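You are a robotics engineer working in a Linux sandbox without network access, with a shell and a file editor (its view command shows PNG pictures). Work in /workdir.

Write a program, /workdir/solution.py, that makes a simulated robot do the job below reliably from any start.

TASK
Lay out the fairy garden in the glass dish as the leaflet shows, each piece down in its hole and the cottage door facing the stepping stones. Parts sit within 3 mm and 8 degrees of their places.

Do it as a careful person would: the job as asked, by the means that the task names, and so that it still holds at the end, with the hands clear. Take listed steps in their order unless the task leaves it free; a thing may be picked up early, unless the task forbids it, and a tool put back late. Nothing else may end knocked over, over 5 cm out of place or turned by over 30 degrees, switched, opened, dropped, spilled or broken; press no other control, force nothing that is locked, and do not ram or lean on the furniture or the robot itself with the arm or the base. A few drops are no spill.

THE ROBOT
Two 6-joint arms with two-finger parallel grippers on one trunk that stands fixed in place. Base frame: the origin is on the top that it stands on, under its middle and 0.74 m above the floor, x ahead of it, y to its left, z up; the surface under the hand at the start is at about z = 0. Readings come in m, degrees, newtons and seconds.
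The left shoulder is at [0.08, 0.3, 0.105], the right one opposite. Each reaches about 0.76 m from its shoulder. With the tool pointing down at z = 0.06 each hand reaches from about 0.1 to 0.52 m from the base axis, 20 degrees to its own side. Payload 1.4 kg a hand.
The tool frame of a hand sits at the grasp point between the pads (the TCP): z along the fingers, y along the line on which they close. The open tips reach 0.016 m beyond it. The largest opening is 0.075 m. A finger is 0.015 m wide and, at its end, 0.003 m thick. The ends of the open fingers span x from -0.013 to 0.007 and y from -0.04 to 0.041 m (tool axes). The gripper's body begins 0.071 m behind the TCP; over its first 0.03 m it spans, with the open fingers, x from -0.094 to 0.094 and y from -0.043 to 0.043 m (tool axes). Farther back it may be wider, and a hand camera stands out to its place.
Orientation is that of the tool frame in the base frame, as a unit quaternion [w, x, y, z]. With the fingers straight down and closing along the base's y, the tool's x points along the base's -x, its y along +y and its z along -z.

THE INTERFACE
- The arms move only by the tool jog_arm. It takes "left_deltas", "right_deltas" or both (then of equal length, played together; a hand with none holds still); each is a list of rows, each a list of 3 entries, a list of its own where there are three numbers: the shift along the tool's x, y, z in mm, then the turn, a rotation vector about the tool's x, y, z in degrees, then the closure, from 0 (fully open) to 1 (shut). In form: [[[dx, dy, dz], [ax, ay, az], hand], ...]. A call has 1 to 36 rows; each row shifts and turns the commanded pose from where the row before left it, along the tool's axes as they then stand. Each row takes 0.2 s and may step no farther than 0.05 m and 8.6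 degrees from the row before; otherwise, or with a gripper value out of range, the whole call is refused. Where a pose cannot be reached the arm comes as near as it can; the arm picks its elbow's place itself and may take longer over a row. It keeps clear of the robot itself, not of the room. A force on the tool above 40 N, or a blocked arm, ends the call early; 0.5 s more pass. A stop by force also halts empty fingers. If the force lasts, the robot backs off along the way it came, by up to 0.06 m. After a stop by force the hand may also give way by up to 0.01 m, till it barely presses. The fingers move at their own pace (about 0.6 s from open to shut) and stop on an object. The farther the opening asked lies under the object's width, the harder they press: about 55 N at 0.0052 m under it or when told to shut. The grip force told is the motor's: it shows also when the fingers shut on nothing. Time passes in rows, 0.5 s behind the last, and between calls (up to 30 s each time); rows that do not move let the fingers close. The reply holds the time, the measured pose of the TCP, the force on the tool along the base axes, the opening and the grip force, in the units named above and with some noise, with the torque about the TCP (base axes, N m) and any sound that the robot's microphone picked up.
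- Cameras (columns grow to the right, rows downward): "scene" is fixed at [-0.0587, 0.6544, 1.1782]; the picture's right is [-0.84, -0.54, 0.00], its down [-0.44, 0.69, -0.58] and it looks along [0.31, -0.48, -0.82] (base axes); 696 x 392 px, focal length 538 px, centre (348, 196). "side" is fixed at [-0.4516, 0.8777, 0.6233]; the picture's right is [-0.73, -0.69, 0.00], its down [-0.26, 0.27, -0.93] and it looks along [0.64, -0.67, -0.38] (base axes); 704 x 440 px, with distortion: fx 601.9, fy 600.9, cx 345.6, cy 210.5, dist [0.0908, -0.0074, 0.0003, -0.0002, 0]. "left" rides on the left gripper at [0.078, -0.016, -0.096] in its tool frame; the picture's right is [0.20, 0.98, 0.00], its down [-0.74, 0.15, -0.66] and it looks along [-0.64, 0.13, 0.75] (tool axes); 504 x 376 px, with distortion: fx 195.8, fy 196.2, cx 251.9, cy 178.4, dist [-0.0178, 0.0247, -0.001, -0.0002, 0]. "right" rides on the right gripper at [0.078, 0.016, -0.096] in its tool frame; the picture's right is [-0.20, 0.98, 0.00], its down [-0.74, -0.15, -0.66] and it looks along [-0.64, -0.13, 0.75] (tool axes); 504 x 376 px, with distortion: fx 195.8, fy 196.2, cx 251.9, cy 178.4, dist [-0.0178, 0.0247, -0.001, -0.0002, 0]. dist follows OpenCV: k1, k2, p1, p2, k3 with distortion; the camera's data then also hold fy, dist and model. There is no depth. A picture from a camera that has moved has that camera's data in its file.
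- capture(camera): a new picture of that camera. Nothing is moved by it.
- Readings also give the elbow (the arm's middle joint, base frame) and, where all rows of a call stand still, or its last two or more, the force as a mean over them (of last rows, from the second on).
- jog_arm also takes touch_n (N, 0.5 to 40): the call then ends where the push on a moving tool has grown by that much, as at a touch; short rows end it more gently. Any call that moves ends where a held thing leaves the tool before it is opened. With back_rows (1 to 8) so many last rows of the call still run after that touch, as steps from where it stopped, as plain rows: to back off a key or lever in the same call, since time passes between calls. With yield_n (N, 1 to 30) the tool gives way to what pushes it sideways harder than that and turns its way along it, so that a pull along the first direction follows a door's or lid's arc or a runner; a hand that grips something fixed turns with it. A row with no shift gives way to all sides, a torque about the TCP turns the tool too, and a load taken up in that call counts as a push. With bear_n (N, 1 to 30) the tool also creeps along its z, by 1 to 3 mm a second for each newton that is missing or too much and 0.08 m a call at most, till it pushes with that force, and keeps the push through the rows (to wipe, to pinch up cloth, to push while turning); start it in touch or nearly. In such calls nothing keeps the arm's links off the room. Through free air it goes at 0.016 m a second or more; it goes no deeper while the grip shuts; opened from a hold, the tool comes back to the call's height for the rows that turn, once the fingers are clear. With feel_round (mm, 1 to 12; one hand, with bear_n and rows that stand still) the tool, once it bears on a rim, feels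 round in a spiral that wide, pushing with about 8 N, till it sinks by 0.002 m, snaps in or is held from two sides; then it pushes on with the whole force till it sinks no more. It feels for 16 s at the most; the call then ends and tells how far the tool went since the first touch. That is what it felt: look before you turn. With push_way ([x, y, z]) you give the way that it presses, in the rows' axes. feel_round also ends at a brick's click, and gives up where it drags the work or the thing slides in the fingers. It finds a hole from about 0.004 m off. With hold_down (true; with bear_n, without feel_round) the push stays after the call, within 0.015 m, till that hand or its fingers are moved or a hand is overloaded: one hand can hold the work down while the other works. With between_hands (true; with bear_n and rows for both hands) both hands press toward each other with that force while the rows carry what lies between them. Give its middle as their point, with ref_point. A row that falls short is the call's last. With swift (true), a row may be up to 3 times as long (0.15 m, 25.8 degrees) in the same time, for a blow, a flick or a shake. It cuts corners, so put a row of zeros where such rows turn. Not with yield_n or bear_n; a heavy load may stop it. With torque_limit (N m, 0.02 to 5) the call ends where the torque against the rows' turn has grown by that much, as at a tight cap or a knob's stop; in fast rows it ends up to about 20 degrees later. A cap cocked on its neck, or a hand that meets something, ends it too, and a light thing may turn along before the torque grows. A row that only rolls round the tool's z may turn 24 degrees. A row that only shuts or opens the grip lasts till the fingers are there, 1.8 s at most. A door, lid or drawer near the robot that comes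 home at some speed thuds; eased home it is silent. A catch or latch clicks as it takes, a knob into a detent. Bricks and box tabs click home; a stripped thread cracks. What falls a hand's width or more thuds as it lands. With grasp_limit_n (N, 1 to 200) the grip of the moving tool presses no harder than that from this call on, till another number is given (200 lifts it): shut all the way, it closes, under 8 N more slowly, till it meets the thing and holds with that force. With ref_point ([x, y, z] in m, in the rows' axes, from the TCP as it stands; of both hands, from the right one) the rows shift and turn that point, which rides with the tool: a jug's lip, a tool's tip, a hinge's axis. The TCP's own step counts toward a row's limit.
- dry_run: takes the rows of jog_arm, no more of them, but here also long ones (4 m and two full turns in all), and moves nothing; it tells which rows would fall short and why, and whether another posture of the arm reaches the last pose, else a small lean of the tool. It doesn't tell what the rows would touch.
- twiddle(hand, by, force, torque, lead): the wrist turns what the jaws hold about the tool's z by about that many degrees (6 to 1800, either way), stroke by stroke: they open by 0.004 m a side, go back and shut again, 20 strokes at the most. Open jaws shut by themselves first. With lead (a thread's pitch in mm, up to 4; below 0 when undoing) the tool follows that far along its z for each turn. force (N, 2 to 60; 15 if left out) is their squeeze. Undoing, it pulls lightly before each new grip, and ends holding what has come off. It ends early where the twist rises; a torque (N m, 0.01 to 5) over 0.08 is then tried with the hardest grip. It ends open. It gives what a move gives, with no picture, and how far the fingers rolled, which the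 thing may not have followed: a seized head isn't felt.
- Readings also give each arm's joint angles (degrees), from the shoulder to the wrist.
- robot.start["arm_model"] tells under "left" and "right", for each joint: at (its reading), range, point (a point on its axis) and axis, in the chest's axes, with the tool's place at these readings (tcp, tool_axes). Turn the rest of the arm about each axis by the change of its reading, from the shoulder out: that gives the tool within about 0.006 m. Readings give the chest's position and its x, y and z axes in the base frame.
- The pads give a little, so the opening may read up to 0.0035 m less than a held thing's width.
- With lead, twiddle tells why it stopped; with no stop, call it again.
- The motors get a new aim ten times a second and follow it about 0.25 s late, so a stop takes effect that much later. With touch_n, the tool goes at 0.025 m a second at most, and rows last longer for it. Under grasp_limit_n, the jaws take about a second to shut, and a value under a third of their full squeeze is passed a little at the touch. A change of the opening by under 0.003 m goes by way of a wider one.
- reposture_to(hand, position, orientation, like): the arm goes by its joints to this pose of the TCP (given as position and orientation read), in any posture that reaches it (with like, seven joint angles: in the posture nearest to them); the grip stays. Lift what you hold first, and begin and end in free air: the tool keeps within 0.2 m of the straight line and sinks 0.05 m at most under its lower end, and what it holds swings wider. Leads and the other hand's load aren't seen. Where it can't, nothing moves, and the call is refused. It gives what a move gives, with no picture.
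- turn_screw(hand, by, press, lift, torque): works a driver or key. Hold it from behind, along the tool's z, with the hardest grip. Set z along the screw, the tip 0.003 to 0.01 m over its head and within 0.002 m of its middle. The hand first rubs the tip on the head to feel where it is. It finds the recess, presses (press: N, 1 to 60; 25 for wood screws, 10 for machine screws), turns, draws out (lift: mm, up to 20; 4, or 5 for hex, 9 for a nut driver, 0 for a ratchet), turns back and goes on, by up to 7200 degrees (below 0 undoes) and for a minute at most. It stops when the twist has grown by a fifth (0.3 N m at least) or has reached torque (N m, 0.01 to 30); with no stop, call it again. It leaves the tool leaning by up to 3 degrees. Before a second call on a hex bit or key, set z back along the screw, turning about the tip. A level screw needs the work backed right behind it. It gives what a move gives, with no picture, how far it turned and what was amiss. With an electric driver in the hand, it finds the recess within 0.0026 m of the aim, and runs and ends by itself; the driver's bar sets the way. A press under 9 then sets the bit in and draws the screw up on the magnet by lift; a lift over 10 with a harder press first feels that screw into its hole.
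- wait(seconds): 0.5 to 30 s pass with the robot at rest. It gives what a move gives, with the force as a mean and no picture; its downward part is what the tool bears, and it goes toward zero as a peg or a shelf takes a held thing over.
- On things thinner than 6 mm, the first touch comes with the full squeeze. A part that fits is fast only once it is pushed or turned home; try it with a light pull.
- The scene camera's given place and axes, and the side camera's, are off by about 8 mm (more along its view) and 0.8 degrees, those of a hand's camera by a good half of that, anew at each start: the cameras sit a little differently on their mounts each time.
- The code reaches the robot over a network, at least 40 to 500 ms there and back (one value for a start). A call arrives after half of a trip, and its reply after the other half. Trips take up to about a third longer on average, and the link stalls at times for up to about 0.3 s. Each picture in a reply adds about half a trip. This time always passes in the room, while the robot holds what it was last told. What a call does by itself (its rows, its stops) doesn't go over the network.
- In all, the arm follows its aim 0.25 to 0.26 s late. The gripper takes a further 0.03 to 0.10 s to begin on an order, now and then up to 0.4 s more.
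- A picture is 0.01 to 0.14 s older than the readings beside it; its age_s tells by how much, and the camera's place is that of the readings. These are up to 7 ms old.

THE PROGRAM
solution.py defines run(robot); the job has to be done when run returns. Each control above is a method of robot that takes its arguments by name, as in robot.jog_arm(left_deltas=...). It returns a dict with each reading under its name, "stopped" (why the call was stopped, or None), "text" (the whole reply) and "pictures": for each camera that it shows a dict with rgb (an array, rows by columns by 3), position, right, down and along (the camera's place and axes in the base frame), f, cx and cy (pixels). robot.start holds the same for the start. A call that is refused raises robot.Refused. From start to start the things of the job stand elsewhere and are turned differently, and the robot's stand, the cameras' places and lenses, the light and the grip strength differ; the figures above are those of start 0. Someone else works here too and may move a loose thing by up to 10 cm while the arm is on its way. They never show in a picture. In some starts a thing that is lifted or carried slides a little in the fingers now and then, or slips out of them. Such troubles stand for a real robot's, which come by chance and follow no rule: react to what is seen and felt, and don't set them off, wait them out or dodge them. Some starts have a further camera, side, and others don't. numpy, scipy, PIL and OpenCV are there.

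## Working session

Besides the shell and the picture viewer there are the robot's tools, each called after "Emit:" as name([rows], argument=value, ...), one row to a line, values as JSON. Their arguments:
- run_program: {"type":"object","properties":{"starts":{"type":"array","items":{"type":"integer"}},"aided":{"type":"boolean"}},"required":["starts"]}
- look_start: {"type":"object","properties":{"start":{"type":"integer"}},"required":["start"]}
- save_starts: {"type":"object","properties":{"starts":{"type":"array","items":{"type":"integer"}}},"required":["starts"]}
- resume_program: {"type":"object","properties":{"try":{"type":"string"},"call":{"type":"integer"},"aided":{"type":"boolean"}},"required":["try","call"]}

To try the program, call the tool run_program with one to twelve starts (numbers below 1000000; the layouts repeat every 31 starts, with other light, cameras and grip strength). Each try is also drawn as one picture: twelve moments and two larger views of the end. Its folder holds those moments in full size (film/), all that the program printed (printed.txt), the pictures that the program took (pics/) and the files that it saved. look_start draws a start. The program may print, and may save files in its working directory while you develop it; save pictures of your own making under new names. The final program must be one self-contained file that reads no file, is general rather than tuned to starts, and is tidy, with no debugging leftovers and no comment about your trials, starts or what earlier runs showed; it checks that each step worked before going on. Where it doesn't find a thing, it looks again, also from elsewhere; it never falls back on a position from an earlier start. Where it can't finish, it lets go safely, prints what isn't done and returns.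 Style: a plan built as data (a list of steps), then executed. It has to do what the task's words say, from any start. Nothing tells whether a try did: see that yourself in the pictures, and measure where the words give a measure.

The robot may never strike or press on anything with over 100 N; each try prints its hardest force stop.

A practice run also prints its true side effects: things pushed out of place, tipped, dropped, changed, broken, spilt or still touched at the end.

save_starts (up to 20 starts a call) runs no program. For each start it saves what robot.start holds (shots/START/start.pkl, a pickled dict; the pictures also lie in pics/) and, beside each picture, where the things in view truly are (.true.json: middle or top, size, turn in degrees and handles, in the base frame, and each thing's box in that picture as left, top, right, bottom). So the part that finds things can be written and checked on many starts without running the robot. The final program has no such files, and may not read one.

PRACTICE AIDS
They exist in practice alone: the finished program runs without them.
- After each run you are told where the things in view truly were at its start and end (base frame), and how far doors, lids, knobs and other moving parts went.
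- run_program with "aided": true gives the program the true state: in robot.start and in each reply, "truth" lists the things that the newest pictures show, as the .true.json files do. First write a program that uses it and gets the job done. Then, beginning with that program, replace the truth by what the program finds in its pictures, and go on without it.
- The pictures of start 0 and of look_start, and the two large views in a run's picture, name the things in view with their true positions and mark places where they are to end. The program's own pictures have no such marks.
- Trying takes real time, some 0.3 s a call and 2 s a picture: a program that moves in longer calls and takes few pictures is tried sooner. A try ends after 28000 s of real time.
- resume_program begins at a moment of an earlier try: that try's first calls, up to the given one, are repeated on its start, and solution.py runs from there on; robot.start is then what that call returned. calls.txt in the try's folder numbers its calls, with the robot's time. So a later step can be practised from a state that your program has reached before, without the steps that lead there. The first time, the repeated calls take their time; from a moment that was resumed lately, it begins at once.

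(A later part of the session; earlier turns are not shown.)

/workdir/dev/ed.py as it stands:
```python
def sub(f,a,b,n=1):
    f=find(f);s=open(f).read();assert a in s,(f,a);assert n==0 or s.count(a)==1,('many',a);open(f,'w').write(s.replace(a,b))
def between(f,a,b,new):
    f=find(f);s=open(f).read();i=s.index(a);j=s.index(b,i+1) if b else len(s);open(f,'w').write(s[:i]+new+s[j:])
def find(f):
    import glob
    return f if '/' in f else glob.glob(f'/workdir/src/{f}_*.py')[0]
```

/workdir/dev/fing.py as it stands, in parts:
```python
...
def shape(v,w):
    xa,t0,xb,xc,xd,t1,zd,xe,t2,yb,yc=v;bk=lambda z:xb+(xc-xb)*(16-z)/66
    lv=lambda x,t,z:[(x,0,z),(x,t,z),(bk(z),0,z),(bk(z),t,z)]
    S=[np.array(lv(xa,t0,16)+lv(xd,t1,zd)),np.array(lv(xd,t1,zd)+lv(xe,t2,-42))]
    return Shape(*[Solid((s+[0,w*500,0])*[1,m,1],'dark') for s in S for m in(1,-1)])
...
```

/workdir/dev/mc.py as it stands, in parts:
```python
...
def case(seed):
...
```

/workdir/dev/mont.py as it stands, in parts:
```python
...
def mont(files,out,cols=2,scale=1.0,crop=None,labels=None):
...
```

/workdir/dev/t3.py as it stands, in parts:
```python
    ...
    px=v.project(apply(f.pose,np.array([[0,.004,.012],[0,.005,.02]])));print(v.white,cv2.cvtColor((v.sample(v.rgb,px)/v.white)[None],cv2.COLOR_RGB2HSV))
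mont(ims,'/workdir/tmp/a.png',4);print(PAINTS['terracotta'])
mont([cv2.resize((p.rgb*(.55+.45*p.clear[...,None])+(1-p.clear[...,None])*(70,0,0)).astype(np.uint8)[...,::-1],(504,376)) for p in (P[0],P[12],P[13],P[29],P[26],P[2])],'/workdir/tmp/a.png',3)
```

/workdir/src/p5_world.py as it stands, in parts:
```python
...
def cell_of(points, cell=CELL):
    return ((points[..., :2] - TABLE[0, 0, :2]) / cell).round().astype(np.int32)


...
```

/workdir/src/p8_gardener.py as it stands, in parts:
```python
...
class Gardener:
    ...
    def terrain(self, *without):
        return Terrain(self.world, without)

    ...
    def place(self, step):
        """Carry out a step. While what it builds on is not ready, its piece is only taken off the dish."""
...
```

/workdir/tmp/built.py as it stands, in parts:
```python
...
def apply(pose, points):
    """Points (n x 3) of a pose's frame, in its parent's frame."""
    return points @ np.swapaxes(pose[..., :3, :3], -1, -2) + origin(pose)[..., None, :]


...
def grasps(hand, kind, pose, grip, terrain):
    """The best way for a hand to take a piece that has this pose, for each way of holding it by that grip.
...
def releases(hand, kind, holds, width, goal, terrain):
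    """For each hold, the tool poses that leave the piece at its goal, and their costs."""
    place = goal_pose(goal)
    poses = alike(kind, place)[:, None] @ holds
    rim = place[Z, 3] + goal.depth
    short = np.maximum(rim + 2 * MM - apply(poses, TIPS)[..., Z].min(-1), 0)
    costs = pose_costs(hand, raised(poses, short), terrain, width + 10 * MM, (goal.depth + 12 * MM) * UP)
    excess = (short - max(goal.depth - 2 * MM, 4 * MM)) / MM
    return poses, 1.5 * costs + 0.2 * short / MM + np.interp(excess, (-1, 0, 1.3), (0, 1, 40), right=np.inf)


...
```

```bash
cd /workdir/dev && cat > mc2.py <<'E'
from mc import *
ims=[]
for seed in map(int,sys.argv[1:]):
    G,p,goal,s=case(seed);T=G.terrain(p);n=[[(len(g),round(min([x.cost for x in g],default=0))) for g in [list(grasps(h,p.kind,p.pose,gr,T)) for gr in p.kind.grips]] for h in G.hands]
    n=str([x for y in n for x in y if x[0]])
    m=G.terrain().maps[...,0];m0=T.maps[...,0];im=cv2.applyColorMap((np.clip(m/.13,0,1)*255).astype(np.uint8),cv2.COLORMAP_JET);im[m>m0]=255;i,j=cell_of(p.centre,T.CELL)
    im=cv2.resize(cv2.getRectSubPix(im,(100,100),(float(j),float(i)))[::-1,::-1],None,fx=1.8,fy=1.8);cv2.putText(im,f'{seed} {p.name[:4]} {n}',(2,12),0,.4,(255,255,255),1);im[:,-1]=im[-1]=0;ims.append(im)
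mont(ims,'/workdir/tmp/a.png',8)
E
python mc2.py $(sort -n ../tmp/f[01].txt | grep -E "FAIL|LOOP" | cut -d' ' -f1 | head -40)
```

```text
(no output)
```

View /workdir/tmp/a.png

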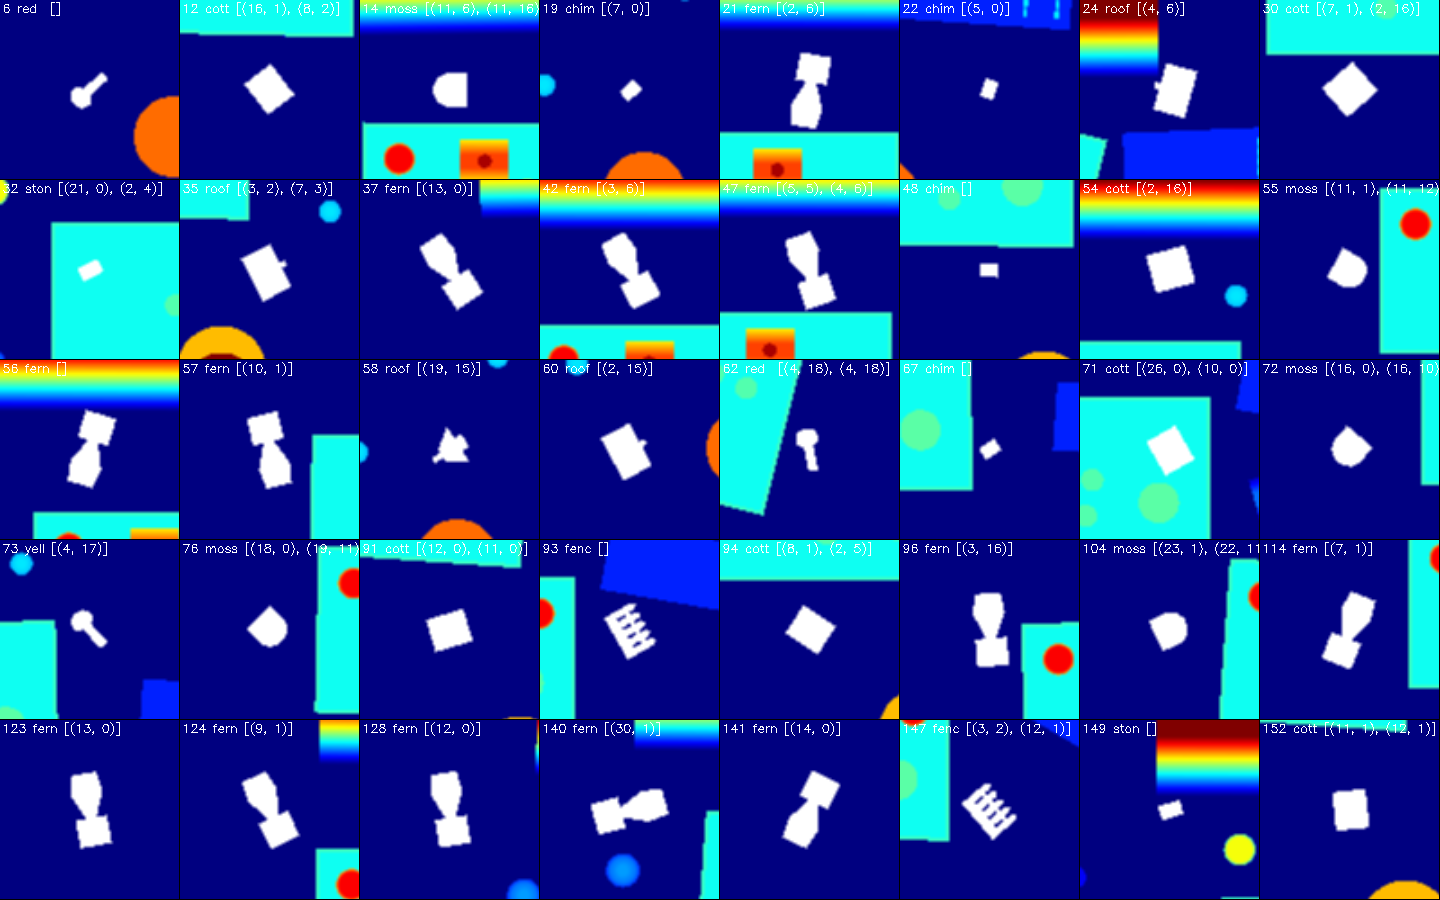

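```bash
cd /workdir/dev && python - <<'E'
from ed import *
sub('p7','rim = place[Z, 3] + goal.depth','rim = apply(place, kind.shape.corners)[:, Z].min() + goal.depth')
E
L=$(sort -n ../tmp/f[01].txt | grep -E "FAIL|LOOP" | cut -d' ' -f1); echo $L > ../tmp/hard.txt
cat > mcr <<'E'
#!/bin/bash
cd /workdir/dev
(timeout 560 python mc.py $(echo $@ | tr ' ' '\n' | sed -n '1~2p') > ../tmp/f0.txt & timeout 560 python mc.py $(echo $@ | tr ' ' '\n' | sed -n '2~2p') > ../tmp/f1.txt; wait); sort -n ../tmp/f[01].txt | sed -E 's/ +/ /g; s/\. / /g; s/\.\]/]/g'
E
chmod +x mcr; ./mcr $L
```

```text
6 15 red toadstool 0,77 at [ 112 -205 10] z-axis [-0.7 0.7 0.2] FAIL 0 s
12 16 cottage 0,-90 at [151 -45 22] z-axis [0.8 0.6 0 ] L0w36(33) L45w36(26) L10w36(1) 4 s
14 13 moss 0,90 at [388 140 18] z-axis [-0 1 0] L13w36(29) L35w36(15) 7 s
19 16 chimney 0,90 at [ 174 -285 7] z-axis [ 0.7 -0.7 0 ] R0w14(25) R35w14(17) 1 s
21 14 fern 0,90 at [439 164 17] z-axis [-1 0.2 0 ] L13w36(29) R35w36(17) 3 s
22 18 chimney 0,90 at [ 181 -423 7] z-axis [ 0.9 -0.3 0 ] R0w14(25) R35w14(17) 1 s
24 15 roof 126,0 at [ 493 -225 14] z-axis [ 0.2 0.8 -0.6] FAIL 2 s
30 5 cottage -90,0 at [130 148 18] z-axis [-0.8 -0.7 0 ] L0w44(42) L40w44(31) L0w36(0) 3 s
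32 21 stone 0,90 at [298 194 62] z-axis [0.9 0.5 0 ] L0w24(29) L30w24(20) 3 s
35 5 roof 126,0 at [111 -55 14] z-axis [ 0.4 -0.7 -0.6] FAIL 3 s
37 13 fern 0,90 at [389 422 17] z-axis [0.8 0.5 0 ] L12w36(24) L35w36(17) 3 s
42 5 fern 0,90 at [414 126 17] z-axis [0.9 0.5 0 ] L23w36(35) R35w36(17) 2 s
47 5 fern 0,90 at [400 61 17] z-axis [0.9 0.3 0 ] L13w36(31) R35w36(17) 4 s
48 13 chimney 0,90 at [140 61 7] z-axis [-0 -1 0] FAIL 0 s
54 14 cottage -90,0 at [473 143 18] z-axis [1 0.3 0 ] L20w44(53) R45w44(29) L5w44(1) 2 s
55 21 moss 0,90 at [259 271 18] z-axis [-0.5 -0.9 0 ] L12w36(25) L35w36(15) 5 s
56 14 fern 0,90 at [463 271 17] z-axis [-1 0.3 0 ] FAIL 0 s
57 5 fern 0,90 at [336 285 17] z-axis [-1 -0.2 0 ] L16w36(25) L35w36(16) 3 s
58 16 roof 0,90 at [ 181 -291 26] z-axis [-0.5 0.8 0 ] R0w45(85) R50w45(64) R5w52(2) 3 s
60 13 roof 126,0 at [ 58 -171 14] z-axis [ 0.4 -0.7 -0.6] FAIL 1 s
62 15 red toadstool 0,77 at [ 246 -139 10] z-axis [1 0.2 0.2] R33w10(40) L32w24(11) 2 s
67 18 chimney 0,90 at [ 261 -242 7] z-axis [-0.6 0.8 0 ] FAIL 0 s
71 21 cottage 0,-90 at [291 11 72] z-axis [0.9 0.5 0 ] L5w36(33) L45w36(25) L0w36(0) 4 s
72 21 moss 0,90 at [207 317 18] z-axis [-0.8 0.6 0 ] L12w36(23) L35w36(15) 7 s
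73 18 yellow toadstool 0,77 at [ 391 -258 10] z-axis [0.7 0.6 0.2] R28w10(47) L37w24(18) 4 s
76 16 moss 0,90 at [306 182 18] z-axis [-0.7 -0.7 0 ] L12w36(23) L35w36(15) 9 s
91 17 cottage 0,90 at [145 79 22] z-axis [-0.3 1 0 ] R0w36(32) L45w36(26) L0w36(1) 3 s
93 21 fence 90,0 at [292 -95 2] z-axis [ 0.5 -0.9 0 ] FAIL 0 s
94 5 cottage 0,-90 at [114 125 22] z-axis [-0.5 -0.8 0 ] L10w36(35) L45w36(29) L15w36(4) 3 s
96 18 fern 0,90 at [388 86 17] z-axis [1 0.1 0 ] L19w36(41) R35w36(17) 3 s
104 17 moss 0,90 at [339 323 18] z-axis [ 0.4 -0.9 0 ] L12w36(26) L35w36(15) 9 s
114 13 fern 0,90 at [232 302 17] z-axis [ 0.9 -0.4 0 ] L12w36(26) R32w36(18) 3 s
123 5 fern 0,90 at [352 398 17] z-axis [1 0.2 0 ] L0w36(23) L35w36(16) 3 s
124 21 fern 0,90 at [394 288 17] z-axis [0.9 0.4 0 ] L13w36(28) R32w36(19) 3 s
128 17 fern 0,90 at [447 433 17] z-axis [1 0.2 0 ] L0w36(26) L35w36(19) 3 s
140 17 fern 0,90 at [418 342 17] z-axis [ 0.3 -1 0 ] L5w36(27) L35w36(19) 5 s
141 15 fern 0,90 at [218 316 17] z-axis [-0.9 0.4 0 ] L5w36(24) L35w36(17) 3 s
147 5 fence 90,0 at [201 -76 2] z-axis [ 0.6 -0.8 0 ] L0w52(69) L5w52(66) L5w52(66) L5w52(66) L5w52(66) L5w52(66) L5w52(66) L5w52(66) LOOP 15 s
149 14 stone 0,90 at [490 391 12] z-axis [-1 -0.3 0 ] FAIL 0 s
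152 17 cottage 0,90 at [128 61 22] z-axis [1 0.1 0 ] L0w36(33) R45w36(25) L0w44(1) 4 s
154 14 red toadstool 0,77 at [250 37 10] z-axis [0.8 0.5 0.2] R38w10(43) R32w24(10) 3 s
155 5 roof 0,90 at [140 27 26] z-axis [0.1 1 0 ] FAIL 0 s
157 5 cottage 0,90 at [302 153 72] z-axis [0.9 0.4 0 ] L0w36(34) L45w36(26) L10w44(1) 3 s
```

```bash
cd /workdir && ls src dev && wc -l src/*.py && df -h . | tail -1 && cat src/p7*.py
```

```text
dev:
__pycache__
at.py
ba.py
ba2.py
ba3.py
base.py
build.py
cal.py
cal2.py
ck.py
core.py
cov.py
cov2.py
cov3.py
cu.py
devtail.py
dims.py
door.py
ds.py
dump.py
e1.py
e2.py
e3.py
e4.py
e5.py
ed.py
edge.py
feas.py
fing.py
fr.py
fr2.py
geo.py
hist.py
k0.py
kc.py
kc2.py
kc3.py
kin.py
lay.py
ld.py
lg
ln.py
mc.py
mc2.py
mcr
mont.py
mv.py
o1.py
o2.py
o3.py
pb.py
pb10.py
pb11.py
pb2.py
pb3.py
pb4.py
pb5.py
pb6.py
pb7.py
pb8.py
pb9.py
pf.py
pf2.py
pf3.py
pf4.py
pr.py
pr2.py
pr3.py
q1.py
q2.py
q3.py
q4.py
q5.py
q6.py
rec.py
sc.py
sm.py
sv.py
sv2.py
t1.py
t2.py
t3.py
top.py
truth.py
vis.py
wt.py

src:
p1_geometry.py
p2_shapes.py
p2b_kit.py
p3_vision.py
p4_belief.py
p5_world.py
p6_hand.py
p7_routes.py
p8_gardener.py
p9_plan.py
   163 src/p1_geometry.py
   168 src/p2_shapes.py
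   110 src/p2b_kit.py
   238 src/p3_vision.py
   115 src/p4_belief.py
   392 src/p5_world.py
   385 src/p6_hand.py
   146 src/p7_routes.py
   396 src/p8_gardener.py
    36 src/p9_plan.py
  2149 total
/dev/vda        252G   11G   71G  14% /
# -------------------------------------------------------------------------------- routes

PAD = np.array([-1, 0, 10]) * MM  # the point of the tool that pinches
TIPS = np.array([(6, 0, 17), (-7.5, 0, 17)]) * MM
REGRASP_COST = 7.0
Grasp = namedtuple("Grasp", "cost pose approach hold")
Route = namedtuple("Route", "cost hand pose approach width goal", defaults=(None,) * 5)
NO_ROUTE = Route(np.inf)
# Where a piece is to go: its pose within `base` (None is the table), and how deep it sinks in there.
Goal = namedtuple("Goal", "name base local depth")


def goal_pose(goal):
    return goal.base.pose @ goal.local if goal.base else goal.local


def alike(kind, pose):
    """All poses in which a piece looks the same as in this one."""
    if kind.yaws:
        return pose @ turn(Z, np.array(kind.yaws) * DEG)
    return pose @ turn(Z, np.arctan2(pose[Z, Y], pose[Z, X]) + np.arange(0, 360, 12) * DEG)


def open_for(width):
    return min(width + 17 * MM, WIDE_OPEN)


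def between_pads(local, hold):
    """A piece's pose in the hand once the pads have squared and centred it, if it was meant to be held as in `hold`."""
    across = local[:3, :3] @ unit(hold[:3, Y] * (1, 1, 0))
    pinched = apply(local @ hold, PAD[None])[0]
    squared = nudged(np.eye(4), np.r_[np.cross(across, (0, 1, 0)), 0, 0, 0])
    return shift(pinched * (1, 0, 1)) @ squared @ shift(-pinched) @ local


def pose_costs(hand, poses, terrain, opening, lift):
    """How awkward each tool pose is, where the hand must also get away by that lift; infinite if it can't be."""
    flat, lifted = poses.reshape(-1, 4, 4), (shift(lift) @ poses).reshape(-1, 4, 4)
    costs = np.full(len(flat), np.inf)
    keep = np.flatnonzero((flat[:, Z, Z] < -0.4) & (abs(flat[:, Z, Y]) < 0.3))
    joints, above = hand.tool.joints_for(flat[keep]), hand.tool.joints_for(lifted[keep])
    slack = np.minimum(joint_room(joints), joint_room(above)) / DEG
    elbow = np.minimum(joints[:, 2], above[:, 2]) / DEG
    usable = slack > 2
    keep, joints, slack, elbow = keep[usable], joints[usable], slack[usable], elbow[usable]
    room = np.minimum(hand.room(joints, terrain, opening, laden=False), hand.leeway(above[usable], opening)).clip(0, 5)
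    tilt = np.arccos(-flat[keep, Z, Z].clip(-1, 1)) / DEG
    costs[keep] = (np.array([np.inf, 15, 5, 2, 0.6, 0])[room] + (tilt / 20) ** 2 + 0.1 * joints[:, 5] ** 2
                   + np.interp(slack, (2, 4, 10), (5, 0.9, 0)) + np.interp(elbow, (26, 40, 68), (2, 0.5, 0)))
    for pose in hand.shunned if len(keep) else ():
        level = raised(pose, flat[keep, Z, 3] - pose[Z, 3])
        costs[keep] += sum(cost * near(level, flat[keep], 20 * MM, angle * DEG) for angle, cost in ((30, 6), (8, 14)))
    return costs.reshape(poses.shape[:-2])


def grasps(hand, kind, pose, grip, terrain):
    """The best way for a hand to take a piece that has this pose, for each way of holding it by that grip.

    The hand comes from straight above or, to get under one of the robot's drums, along its fingers.
    """
    stands = alike(kind, pose)
    if pose[Z, Z] < np.cos(12 * DEG) and not kind.yaws:
        stands = stands[np.argsort(abs(stands[:, Z, Y]))[:6]]
    under = terrain.heights(apply(pose, kind.shape.centre[None]) + ring(9 * MM, 0, count=8))[:, 0]
    floor = max(apply(pose, kind.shape.corners)[:, Z].min(), under.min())
    pitches = np.arange(grip.pitches[0], grip.pitches[1] + 1, 5) * DEG
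    by_drum = min(drum_gap(origin(pose) + 45 * MM * UP, *drum) for drum in ROBOT_DRUMS) < 25 * MM
    for flip, axial in itertools.product((0, 180) if len(kind.yaws) == 1 else (0,), range(1 + by_drum)):
        holds = shift(grip.height * MM * UP) @ turn(Z, (grip.angle + flip) * DEG) @ turn(Y, np.pi + pitches) @ shift(-PAD)
        poses = stands[:, None] @ holds
        poses = raised(poses, np.maximum(floor + 1.2 * MM - apply(poses, TIPS)[..., Z].min(-1), 0))
        lines = np.where(axial, poses[..., :3, Z] / np.minimum(poses[..., Z, Z, None], -0.4), UP)
        costs = grip.cost + 4 * axial + pose_costs(hand, poses, terrain, open_for(grip.width * MM), 30 * MM * lines)
        for k, best in enumerate(costs.argmin(0)):
            if np.isfinite(costs[best, k]):
                yield Grasp(costs[best, k], poses[best, k], lines[best, k], inverse(stands[best]) @ poses[best, k])


def releases(hand, kind, holds, width, goal, terrain):
    """For each hold, the tool poses that leave the piece at its goal, and their costs."""
    place = goal_pose(goal)
    poses = alike(kind, place)[:, None] @ holds
    rim = apply(place, kind.shape.corners)[:, Z].min() + goal.depth
    short = np.maximum(rim + 2 * MM - apply(poses, TIPS)[..., Z].min(-1), 0)
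    costs = pose_costs(hand, raised(poses, short), terrain, width + 10 * MM, (goal.depth + 12 * MM) * UP)
    excess = (short - max(goal.depth - 2 * MM, 4 * MM)) / MM
    return poses, 1.5 * costs + 0.2 * short / MM + np.interp(excess, (-1, 0, 1.3), (0, 1, 40), right=np.inf)


def direct_routes(hands, kind, pose, goals, terrain):
    """The cheapest way to take a piece from this pose to each goal in one grasp."""
    best = [NO_ROUTE] * len(goals)
    for grip, hand in itertools.product(kind.grips, hands):
        found = list(grasps(hand, kind, pose, grip, terrain)) if any(route.cost > grip.cost for route in best) else []
        for k, goal in enumerate(goals if found else ()):
            costs, poses, lines, holds = map(np.array, zip(*found))
            costs = costs + releases(hand, kind, holds, grip.width * MM, goal, terrain)[1].min(0)
            if costs.min() < best[k].cost:
                best[k] = Route(costs.min(), hand, poses[costs.argmin()], lines[costs.argmin()], grip.width * MM, goal)
    return best


def free_places(piece, terrain, rest):
    """Free places on the table where a piece can rest that way between two grasps."""
    rest = shift(-piece.centre_at(rest) * (1, 1, 0) - apply(rest, piece.shape.corners)[:, Z].min() * UP) @ rest
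    spots = grid(np.arange(0.12, 0.45, 0.02), np.arange(-0.45, terrain.table_end, 0.02), [0])
    around = np.vstack([ring(piece.shape.radius * part, 3 * MM, count=10) for part in (0.4, 1)])
    spots = spots[terrain.room(spots[:, None] + around, np.zeros(len(around), int)) >= 4]
    chosen = []
    for wanted in ((0.22, 0, 0), (0.32, 0, 0), (0.14, 0, 0), (0.25, 0.1, 0), (0.25, -0.1, 0), (0.2, 0.16, 0),
                   (0.2, -0.16, 0), (0.32, 0.3, 0), (0.32, -0.3, 0), (0.22, 0.5, 0), (0.4, 0.5, 0), piece.centre):
        if len(spots):
            chosen.append(spots[length(spots - wanted).argmin()])
            spots = spots[length(spots - chosen[-1]) > 0.04]
    sweep = 360 if rest[Z, Z] < 0.9 else 360 / len(piece.kind.yaws) if piece.kind.yaws else 1
    return [Goal(None, None, shift(spot) @ turn(Z, yaw * DEG) @ rest, 0.0) for spot in chosen for yaw in np.arange(0, sweep, 45)]


def plan_route(hands, piece, goal, terrain, stopovers):
    """The first leg of the best way to a goal: straight there, or to a stopover for a new grasp.

    A fallen piece that can't be stood up from where it lies is first laid where it can.
    """
    def by_way_of(places, onward, best):
        for first in sorted(direct_routes(hands, piece.kind, piece.pose, places, terrain), key=lambda route: route.cost):
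            if first.cost + REGRASP_COST < best.cost:
                cost = first.cost + REGRASP_COST + onward(goal_pose(first.goal))
                best = first._replace(cost=cost) if cost < best.cost else best
        return best

    def to_goal(pose):
        direct, = direct_routes(hands, piece.kind, pose, [goal], terrain)
        return min(direct.cost, 40 + 100 * length(origin(pose) - (0.25, 0, 0)))

    def to_stand(pose):
        stands = [Goal(None, None, shift(piece.centre_at(pose) * (1, 1, 0)) @ turn(Z, yaw * DEG), 0.0)
                  for yaw in (range(0, 360, 45) if piece.kind.yaws else [0])]
        direct, *others = direct_routes(hands, piece.kind, pose, [goal, *stands], terrain)
        return min(direct.cost, *(REGRASP_COST + other.cost for other in others))

    route, = direct_routes(hands, piece.kind, piece.pose, [goal], terrain)
    if route.cost > REGRASP_COST + 1:
        route = by_way_of(stopovers(piece), to_goal, route)
    if route.hand is None and piece.tilt > 12 * DEG:
        route = by_way_of(free_places(piece, terrain, piece.pose), to_stand, route)
    return route
```

```bash
cd /workdir && cat src/p6*.py
```

```text
# ----------------------------------------------------------------------------- obstacles

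class Terrain:
    """The height of whatever stands on the table, widened by a series of margins."""

    CELL = 2 * MM
    MARGINS = (0, 1, 2, 4, 7, 10, 14)  # in cells
    CLUTTER_HEIGHT = 0.128
    WALL = 0.68

    def __init__(self, world, without=()):
        self.table_end = max(world.table_end, world.dish.centre[Y])
        heights = np.kron(world.clutter * np.float32(self.CLUTTER_HEIGHT), np.ones((2, 2), np.float32))
        x, y = np.indices(heights.shape) * self.CELL + TABLE[0, 0, :2, None, None]
        heights[np.hypot(x - 0.06, abs(y) - 0.3) < 0.045] = 0.1
        heights[np.hypot(x, y) < 0.05] = 0.09
        heights[(np.hypot(x + 0.02, y) < 0.04) | (x > self.WALL)] = 1
        for thing in world.things:
            for solid in thing.shape.solids if thing.ever_seen and not thing.held and thing not in without else ():
                self.stamp(heights, solid, thing.pose, x, y)
        for solid in GLASS_RIM if world.dish.ever_seen else ():
            self.stamp(heights, solid, world.dish.pose, x, y)
        kernels = [cv2.getStructuringElement(form, (3, 3)) for form in (cv2.MORPH_RECT, cv2.MORPH_CROSS)]
        maps = [heights]
        for margin in range(1, self.MARGINS[-1] + 1):
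            heights = cv2.dilate(heights, kernels[margin % 2])
            maps += [heights] * (margin in self.MARGINS)
        self.maps = np.stack(maps, -1)

    def stamp(self, heights, solid, pose, x, y):
        cells = cell_of(apply(pose, solid.corners), self.CELL)
        area = tuple(slice(max(low, 0), max(high + 1, 0)) for low, high in zip(cells.min(0), cells.max(0)))
        a, b, c, d = (solid.planes @ inverse(pose)).T
        c = np.where(abs(c) < 1e-6, 1e-6, c)
        limits = (0.5 * MM - a * x[area][..., None] - b * y[area][..., None] - d) / c
        top, bottom = limits[..., c > 0].min(-1), limits[..., c < 0].max(-1)
        heights[area] = np.where(top > bottom, np.maximum(heights[area], top), heights[area])

    def heights(self, points):
        """The height under each point, for each margin."""
        cells = np.clip(cell_of(points, self.CELL), 0, np.array(self.maps.shape[:2]) - 1)
        return self.maps[cells[..., 0], cells[..., 1]]

    def room(self, points, bulk):
        """How many margins a cloud of points clears; bulky points (1, 2) need wider ones."""
        headroom = np.array([0.5, 3, 6])[bulk, None] * MM + 0.4 * self.CELL * np.outer(bulk, self.MARGINS)
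        free = self.heights(points) < points[..., Z, None] - headroom
        return (free.sum(-1) - bulk).min(-1)


@lru_cache
def gripper_cloud(side, opening):
    """Points on the outside of a gripper and its camera, and the bulk of each."""
    levels = np.r_[16:-12:-4, -14:-67:-10]
    front, back, inner, outer = (np.interp(-levels, -FINGER[:, 0], column) for column in FINGER.T[1:])
    fingers = np.vstack([np.c_[x, sign * (y + opening / 2), levels] for sign in (1, -1)
                         for x in (front + 1, (front + back) / 2, back) for y in (inner, outer)])
    half = max(50, opening / 2 + 26)
    body = grid(np.linspace(-94, 6, 5), np.linspace(-half, half, 6), [-68, -110])
    wrist = np.vstack([ring(radius, z, x=-44, count=10) for radius, z in ((38, -135), (52, -166), (52, -200))])
    camera = grid([35, 62, 94], np.array([0, 32]) * (-1 if side == "left" else 1), [-82, -112])
    points = np.vstack([fingers, body, wrist, camera])
    return points * MM, np.digitize(-points[:, Z], (12, 60))


# ---------------------------------------------------------------------------------- hands

class Setback(Exception):
    """A part of a step did not work; the step may be tried again."""


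CAMERA_MOUNT = np.array([[0.20220, -0.73864, -0.64306, 0.0781], [0.97934, 0.15251, 0.13277, -0.016],
                         [0.0, -0.65662, 0.75422, -0.0967], [0, 0, 0, 1]])
WIDE_OPEN = 75 * MM
# What the robot keeps the left hand out of. Drums (x, y, radius, bottom, top): over the arms' plates, and the
# mast's foot. Capsules (ends, radius): the mast, and the parked right arm's base, upper arm and forearm.
ROBOT_DRUMS = np.array([*((60, y, 46, 31, 59) for y in (369, 231, -231, -369)), (0, 0, 54, 0, 49), (0, 0, 38, 0, 90)]) * MM
ROBOT_CAPSULES = [(np.array(start) * MM, np.array(end) * MM, radius * MM) for start, end, radius in (
    ((21, 0, 50), (-128, 0, 450), 23), ((60, -300, 0), (78, -308, 105), 50),
    ((78, -308, 105), (21, -282, 361), 50), ((0, -272, 420), (222, -376, 481), 50))]


def capsule_gap(points, start, end, radius):
    """How far each point stays outside a capsule."""
    axis, offset = end - start, points - start
    part = np.clip((offset * axis).sum(-1) / (axis * axis).sum(-1), 0, 1)
    return length(offset - part[..., None] * axis) - radius


def drum_gap(points, x, y, radius, bottom, top):
    """About how far each point stays outside an upright drum."""
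    return np.maximum(length(points[..., :2] - (x, y)) - radius, np.maximum(bottom - points[..., Z], points[..., Z] - top))


def camera_pose(data):
    pose = shift(data["position"])
    pose[:3, :3] = Rotation.from_matrix(np.array([data["right"], data["down"], data["along"]]).T).as_matrix()
    return pose


class Hand:
    """One arm. It tracks the pose it was last told (`aim`) and closes the loop on its readings."""

    ROW_SHIFT, ROW_TURN, ROWS = 40 * MM, 8 * DEG, 36
    # Friction stops a joint short of its aim: by about LEAD, when it comes in from the side of RUN_UP.
    RUN_UP = np.array([1.2, -1.8, -2, 2.4, 2.6, 1.2]) * DEG
    LEAD = np.array([-0.3, 0.42, 0.45, -0.58, -0.53, -0.33]) * DEG

    def __init__(self, robot, world, side):
        self.robot, self.world, self.side = robot, world, side
        self.mirror = 1 if side == "left" else -1
        self.mount = np.diag([1, self.mirror, 1, 1]) @ CAMERA_MOUNT @ np.diag([self.mirror, 1, 1, 1])
        self.tool = Tool(world.belief, side)
        self.camera = Frame(world.belief, self.tool, self.mount, spread(0.3, 0.3, 3.7, 4.3))
        self.load, self.grip, self.lead = None, 0.0, self.LEAD
        self.approach = UP  # the line of its short moves, per unit of height
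        self.trail = []  # the last waypoints by which it came
        self.shunned = []  # poses at which something went wrong
        self.read(robot.start)
        self.aim, self.opening = self.joints, self.width
        self.astray = False  # whether the robot may have cut rows short, so that `aim` is not what it follows

    @property
    def pose(self):
        self.tool.assume(self.joints)
        return self.tool.pose

    def read(self, reply):
        pose = shift(np.array(reply[self.side + "_position"]) - SHOULDER[self.side])
        pose[:3, :3] = Rotation.from_quat(np.roll(reply[self.side + "_orientation"], -1)).as_matrix()
        self.joints = joint_angles(pose)
        self.width = reply[self.side + "_gripper_width"]
        self.force = np.array(reply[self.side + "_contact_force"])  # DEV
        self.tool.assume(self.joints)

    def look(self):
        data = self.robot.capture(camera=self.side)["pictures"][self.side]
        self.joints = joint_angles(shift(-SHOULDER[self.side]) @ camera_pose(data) @ inverse(self.mount))
        return Picture(data, self.camera, self.joints, fingers_shape(round(self.width / MM)))

    def see_fingers(self, picture):
        """Learn from the fingers' outline how the camera sits on the hand."""
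        picture.refresh()
        jacobian, doubt = self.world.belief.relation(self.tool, self.camera)
        fit = picture.match(picture.fingers, self.tool.pose, doubt)
        if fit and fit.score > 0.45:
            self.world.belief.correct(jacobian, *tempered(fit, picture, picture.fingers))

    # --- commands

    def rows(self, waypoints):
        """Rows that take the joints through the waypoints, and the joints after each row."""
        path = [self.aim]
        for goal in np.clip(waypoints, JOINT_LOW + 0.3 * DEG, JOINT_HIGH - 0.3 * DEG):
            for count in itertools.count(1):
                joints = np.linspace(path[-1], goal, count + 1)
                poses = link_poses(joints)[-1]
                steps = change(poses[:-1], poses[1:])
                if length(steps[:, 3:]).max() < self.ROW_SHIFT and length(steps[:, :3]).max() < self.ROW_TURN:
                    break
            path += list(joints[1:])
        poses = link_poses(np.array(path))[-1]
        steps = change(np.eye(4), inverse(poses[:-1]) @ poses[1:])
        closure = float(np.clip(1 - self.opening / WIDE_OPEN, 0, 1))
        return [[(step[3:] / MM).tolist(), (step[:3] / DEG).tolist(), closure] for step in steps], path[1:]

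    def drive(self, *waypoints):
        rows, path = self.rows(waypoints)
        for first in range(0, len(rows), self.ROWS):
            batch = slice(first, first + self.ROWS)
            try:
                reply = self.robot.jog_arm(**{self.side + "_deltas": rows[batch]})
            except self.robot.Refused as refusal:
                raise Setback(f"a move of the {self.side} arm was refused: {refusal}") from refusal
            self.read(reply)
            self.aim = path[batch][-1]
            self.astray |= self.clearance(np.array(path[batch]), self.width).min() < 25 * MM
            load = self.load
            if load and self.width < max(0.3 * self.grip, 1.5 * MM):
                self.lose_load()
            if reply["stopped"] or "out of reach" in reply["text"] or abs(self.aim - self.joints).max() > 8 * DEG:
                log("STOPPED", reply["stopped"], [l for l in reply["text"].splitlines() if "reach" in l], (self.aim - self.joints) / DEG, self.width / MM, origin(self.pose) / MM, self.force)  # DEV
                self.aim, self.astray = self.joints, True
                self.regain()
                if self.load is load:
                    raise self.balk(self.tool.pose_at(path[-1]), f"stopped short ({reply['stopped'] or 'out of reach'})")
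            if self.load is not load:
                raise Setback(f"the {load.name} slipped out of the fingers")

    def balk(self, pose, trouble):
        """A setback at a pose, which later plans will avoid."""
        self.shunned.append(pose)
        return Setback(f"the {self.side} hand {trouble}")

    def lose_load(self):
        """Note that the held piece has fallen, to somewhere under the hand."""
        below = origin(self.pose) * (1, 1, 0)
        self.load.put(shift(below + UP * self.world.support(below[None], self.load)), np.zeros(6))
        self.load.known = False
        self.load = None

    def regain(self):
        """If the aim may be astray, make the pose that the arm has the pose that it is told."""
        if not self.astray:
            return
        pose = shift(SHOULDER[self.side]) @ link_poses(self.joints)[-1]
        orientation = np.roll(Rotation.from_matrix(pose[:3, :3]).as_quat(), 1)
        try:
            reply = self.robot.reposture_to(hand=self.side, position=origin(pose).tolist(), orientation=orientation.tolist())
        except self.robot.Refused:
            log("regain refused")  # DEV
            return
        self.aim, self.astray = self.joints, False
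        self.read(reply)
        log("   regained", (self.aim - self.joints) / DEG)  # DEV

    def jaws(self, opening):
        if abs(min(opening, WIDE_OPEN) - self.opening) > 0.5 * MM:
            self.opening = min(opening, WIDE_OPEN)
            self.drive(self.aim)

    # --- long moves

    def clearance(self, joints, opening):
        """About how far the hand is, at these joints, from where the robot stops it to keep clear of itself."""
        links = [shift(SHOULDER[self.side]) @ link for link in link_poses(joints)]
        as_left = (1, self.mirror, 1)
        points = apply(links[-1], gripper_cloud(self.side, round(opening / MM))[0][::-2]) * as_left
        shoulder, elbow, wrist = (origin(link)[:, None] * as_left for link in links[1:4])
        forearm = elbow + (wrist - elbow) * np.linspace(0, 1, 9)[:, None]
        own = [(SHOULDER["left"] * (1, 1, 0), shoulder, 0.048), (shoulder, elbow, 0.042)]
        return np.min([capsule_gap(points, *capsule).min(1) for capsule in own + ROBOT_CAPSULES]
                      + [capsule_gap(forearm, *capsule).min(1) - 0.05 for capsule in ROBOT_CAPSULES]
                      + [drum_gap(points, *drum).min(1) for drum in ROBOT_DRUMS], 0)

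    def leeway(self, joints, opening):
        """That clearance, counted like the terrain's margins."""
        return 1 + np.ceil(self.clearance(joints, opening) / (4 * MM)).astype(int)

    def room(self, joints, terrain, opening=None, laden=True):
        """How many of the terrain's margins the hand clears at these joints; 0 or less if it can't be there."""
        opening = self.width if opening is None else opening
        points, bulk = gripper_cloud(self.side, round(opening / MM))
        if self.load and laden:
            corners = apply(self.load.local, self.load.shape.edges.point[::4])
            points, bulk = np.vstack([points, corners]), np.r_[bulk, np.ones(len(corners), int)]
        room = np.zeros(len(joints), int)
        possible = joint_room(joints) > 2 * DEG
        if possible.any():
            cloud = apply(self.tool.pose_at(joints[possible]), points)
            room[possible] = np.minimum(terrain.room(cloud, bulk), self.leeway(joints[possible], opening))
        return room

    def stance(self, swing, radius, height, tilt, roll=0, lean=0):
        """Joints for a pose given round the shoulder, in degrees and metres; outwards is positive."""
        pose = (turn(Z, self.mirror * swing * DEG) @ shift((radius, 0, height - SHOULDER[self.side][Z]))
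                @ turn(Y, -tilt * DEG) @ turn(X, lean * DEG) @ turn(Z, self.mirror * roll * DEG) @ turn(Y, np.pi))
        return joint_angles(pose)

    def vantage(self, point, bearing, distance, terrain):
        """Joints from which the camera sees a point past the fingers, from about that side, and their cost."""
        veer, slant, farther, roll = grid((0, -25, 25, -50, 50, -90, 90, -135, 135, 180), (50, 38, 26, 12),
                                          (0, 0.03, 0.06, 0.1, 0.15), np.arange(0, 360, 30)).T
        poses = (shift(point) @ turn(Z, bearing + veer * DEG) @ turn(Y, slant * DEG) @ shift(np.outer(distance + farther, UP))
                 @ turn(Z, roll * DEG) @ turn(Y, 197 * DEG) @ shift(-origin(self.mount)))
        joints = self.tool.joints_for(poses)
        costs = ((veer / 35) ** 2 + ((slant - 38) / 14) ** 2 + farther / 0.03 - 4 * (-1 - poses[:, Z, Z])
                 + 0.3 * abs(joints - self.joints).max(1))
        usable = np.flatnonzero((joint_room(joints) > 5 * DEG) & (joints[:, 2] > 40 * DEG) & (poses[:, Z, 3] > 0.11))
        usable = usable[np.argsort(costs[usable])[:300]]
        usable = usable[self.room(joints[usable], terrain) >= 5]
        usable = usable[self.room(self.tool.joints_for(raised(poses[usable], -15 * MM)), terrain) >= 4]
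        return (costs[usable[0]], joints[usable[0]]) if len(usable) else (np.inf, None)

    def aloft(self, joints, height, radius=None):
        """Joints above a pose, with the hand tipped outwards no more than that height needs."""
        pose = self.tool.pose_at(joints)
        out = (origin(pose) - SHOULDER[self.side]) * (1, 1, 0)
        move = max(height - pose[Z, 3], 0) * UP + (unit(out) * radius - out if radius else 0)
        tips = np.outer(np.arange(0, 70, 4) * DEG, np.cross(unit(out), UP))
        options = self.tool.joints_for(nudged(pose, np.c_[tips, np.tile(move, (len(tips), 1))]))
        options[:, 5] = np.clip(options[:, 5], JOINT_LOW[5] + 4 * DEG, JOINT_HIGH[5] - 4 * DEG)
        return options[np.argmax(joint_room(options) > 3 * DEG)]

    def travel(self, goal, terrain, opening=None):
        """Go to these joints by the lowest way that keeps well clear of everything, and set the jaws on the way."""
        self.regain()
        self.approach = UP
        way = self.way_to(goal, terrain, max(opening or 0, self.width))
        if not way and self.trail:
            trail, self.trail = self.trail, []
            self.drive(*np.repeat(trail[::-1], 2, 0))
            way = self.way_to(goal, terrain, max(opening or 0, self.width))
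        if not way:
            raise self.balk(self.tool.pose_at(goal), "finds no free way")
        self.trail = (self.trail + way)[-2 if len(way) > 1 else -4:]
        if opening and len(way) > 1 and self.pose[Z, 3] < 0.11:
            self.drive(way.pop(0))
        self.opening = opening or self.opening
        self.drive(*np.repeat(way, 2, 0))

    def way_to(self, goal, terrain, opening):
        start, end = origin(self.pose), origin(self.tool.pose_at(goal))
        ways = [[goal]] if min(start[Z], end[Z]) > 0.115 or length((end - start)[:2]) < 0.03 else []
        ways += [[self.aloft(self.joints, height, radius), self.aloft(goal, height, radius), goal]
                 for radius in (None, 0.3) for height in (0.105, 0.13, 0.155, 0.18, 0.21, 0.25)]
        rated = []
        for way in ways:
            joints = np.vstack([np.linspace(a, b, 2 + int(abs(b - a).max() / (2 * DEG)))
                                for a, b in itertools.pairwise([self.joints, *way])])
            places = origin(link_poses(joints)[-1])
            away = np.minimum(length(places - places[0]), length(places - places[-1]))
            sagging = self.tool.joints_for(raised(self.tool.pose_at(joints), -np.minimum(0.3 * away, 14 * MM)))
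            sagging = np.clip(sagging, JOINT_LOW + 2.1 * DEG, JOINT_HIGH - 2.1 * DEG)
            lack = np.minimum(2 + away / 0.03, 5).astype(int) - self.room(sagging, terrain, opening)
            rated.append((lack[away > 5 * MM].max(initial=0), len(rated), way))
            if rated[-1][0] <= 0 and self.can_follow(way):
                return way
        for lack, _, way in sorted(rated):
            if 0 < lack < 4 and self.can_follow(way):
                log("tight way", lack, _)  # DEV
                return way
        return None

    def can_follow(self, way):
        rows = self.rows(way)[0]
        if len(rows) > self.ROWS:
            poses = link_poses(np.vstack([np.linspace(a, b, 11) for a, b in itertools.pairwise([self.aim, *way])]))[-1]
            steps = change(np.eye(4), inverse(poses[:-1]) @ poses[1:])
            rows = [[(step[3:] / MM).tolist(), (step[:3] / DEG).tolist(), rows[0][2]] for step in steps]
        reply = self.robot.dry_run(**{self.side + "_deltas": rows})
        if f"{self.side} hand would fall short" in reply: log("DRY", reply["text"][:500])  # DEV
        return f"{self.side} hand would fall short" not in reply

    # --- short moves

    def swoop(self, pose, point):
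        """Bring a point of the hand down on a pose with all joints in motion, so that each stops at its usual lead."""
        self.regain()
        joints = self.tool.joints_for(pose)
        if joint_room(joints) < 0:
            raise self.balk(pose, "does not reach its place")
        places = apply(link_poses(joints + 1e-4 * np.eye(7, 6))[-1], point[None])[:, 0]
        slopes = (places[:6] - places[6]).T / 1e-4
        run_up = self.RUN_UP + np.linalg.pinv(slopes) @ (18 * MM * unit(self.approach) - slopes @ self.RUN_UP)
        way = joints + self.lead + np.outer((1, 1, 0.66, 0.33, 0), run_up)
        if self.clearance(way, self.width).min() < 30 * MM and not self.can_follow(way):
            raise self.balk(pose, "would come too near the robot")
        self.drive(*way)
        unusual = self.aim - self.joints - self.LEAD
        self.astray |= abs(unusual).max() > 1.3 * DEG
        self.lead = (self.lead + self.LEAD + unusual.clip(-DEG, DEG)) / 2

    def hover(self, pose, point, tolerance):
        """Swoop until a point of the hand is plumb with its place at that pose."""
        for attempt in range(7):
            self.swoop(pose, point)
            miss = (apply(pose, point[None]) - apply(self.pose, point[None]))[0]
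            if length(miss[:2]) < tolerance * (1 + 0.1 * attempt):
                break
        log("   hover", attempt, miss / MM, change(self.pose, pose)[:3] / DEG)  # DEV
        if length(miss[:2]) > 5 * MM:
            raise self.balk(pose, "does not get to its place")

    def rise(self, height):
        """Aim higher by that much along the line of approach, or lower if it is negative."""
        steps = np.linspace(0, height, 2 + int(abs(height) / (8 * MM)))
        joints = self.tool.joints_for(raised(self.tool.pose_at(self.aim), steps, self.approach))
        self.drive(*(self.aim + joints[1:] - joints[0]))

    def sink(self, level, push):
        """Go down to that level, or until the aim is `push` lower than the hand gets; returns that lag."""
        lag = 0.0
        for _ in range(15):
            start = self.pose[Z, 3]
            if start < level + 0.8 * MM or lag > push - 0.5 * MM:
                break
            step = np.clip(0.8 * (start - level), 1.5 * MM, push + 2 * MM - lag)
            self.rise(-step)
            lag = max(lag + step - start + self.pose[Z, 3], 0)
        return lag

    def relax(self):
        """Stop pushing, without moving."""
        self.drive(self.joints + np.clip(self.aim - self.joints, -0.3 * DEG, 0.3 * DEG))
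```

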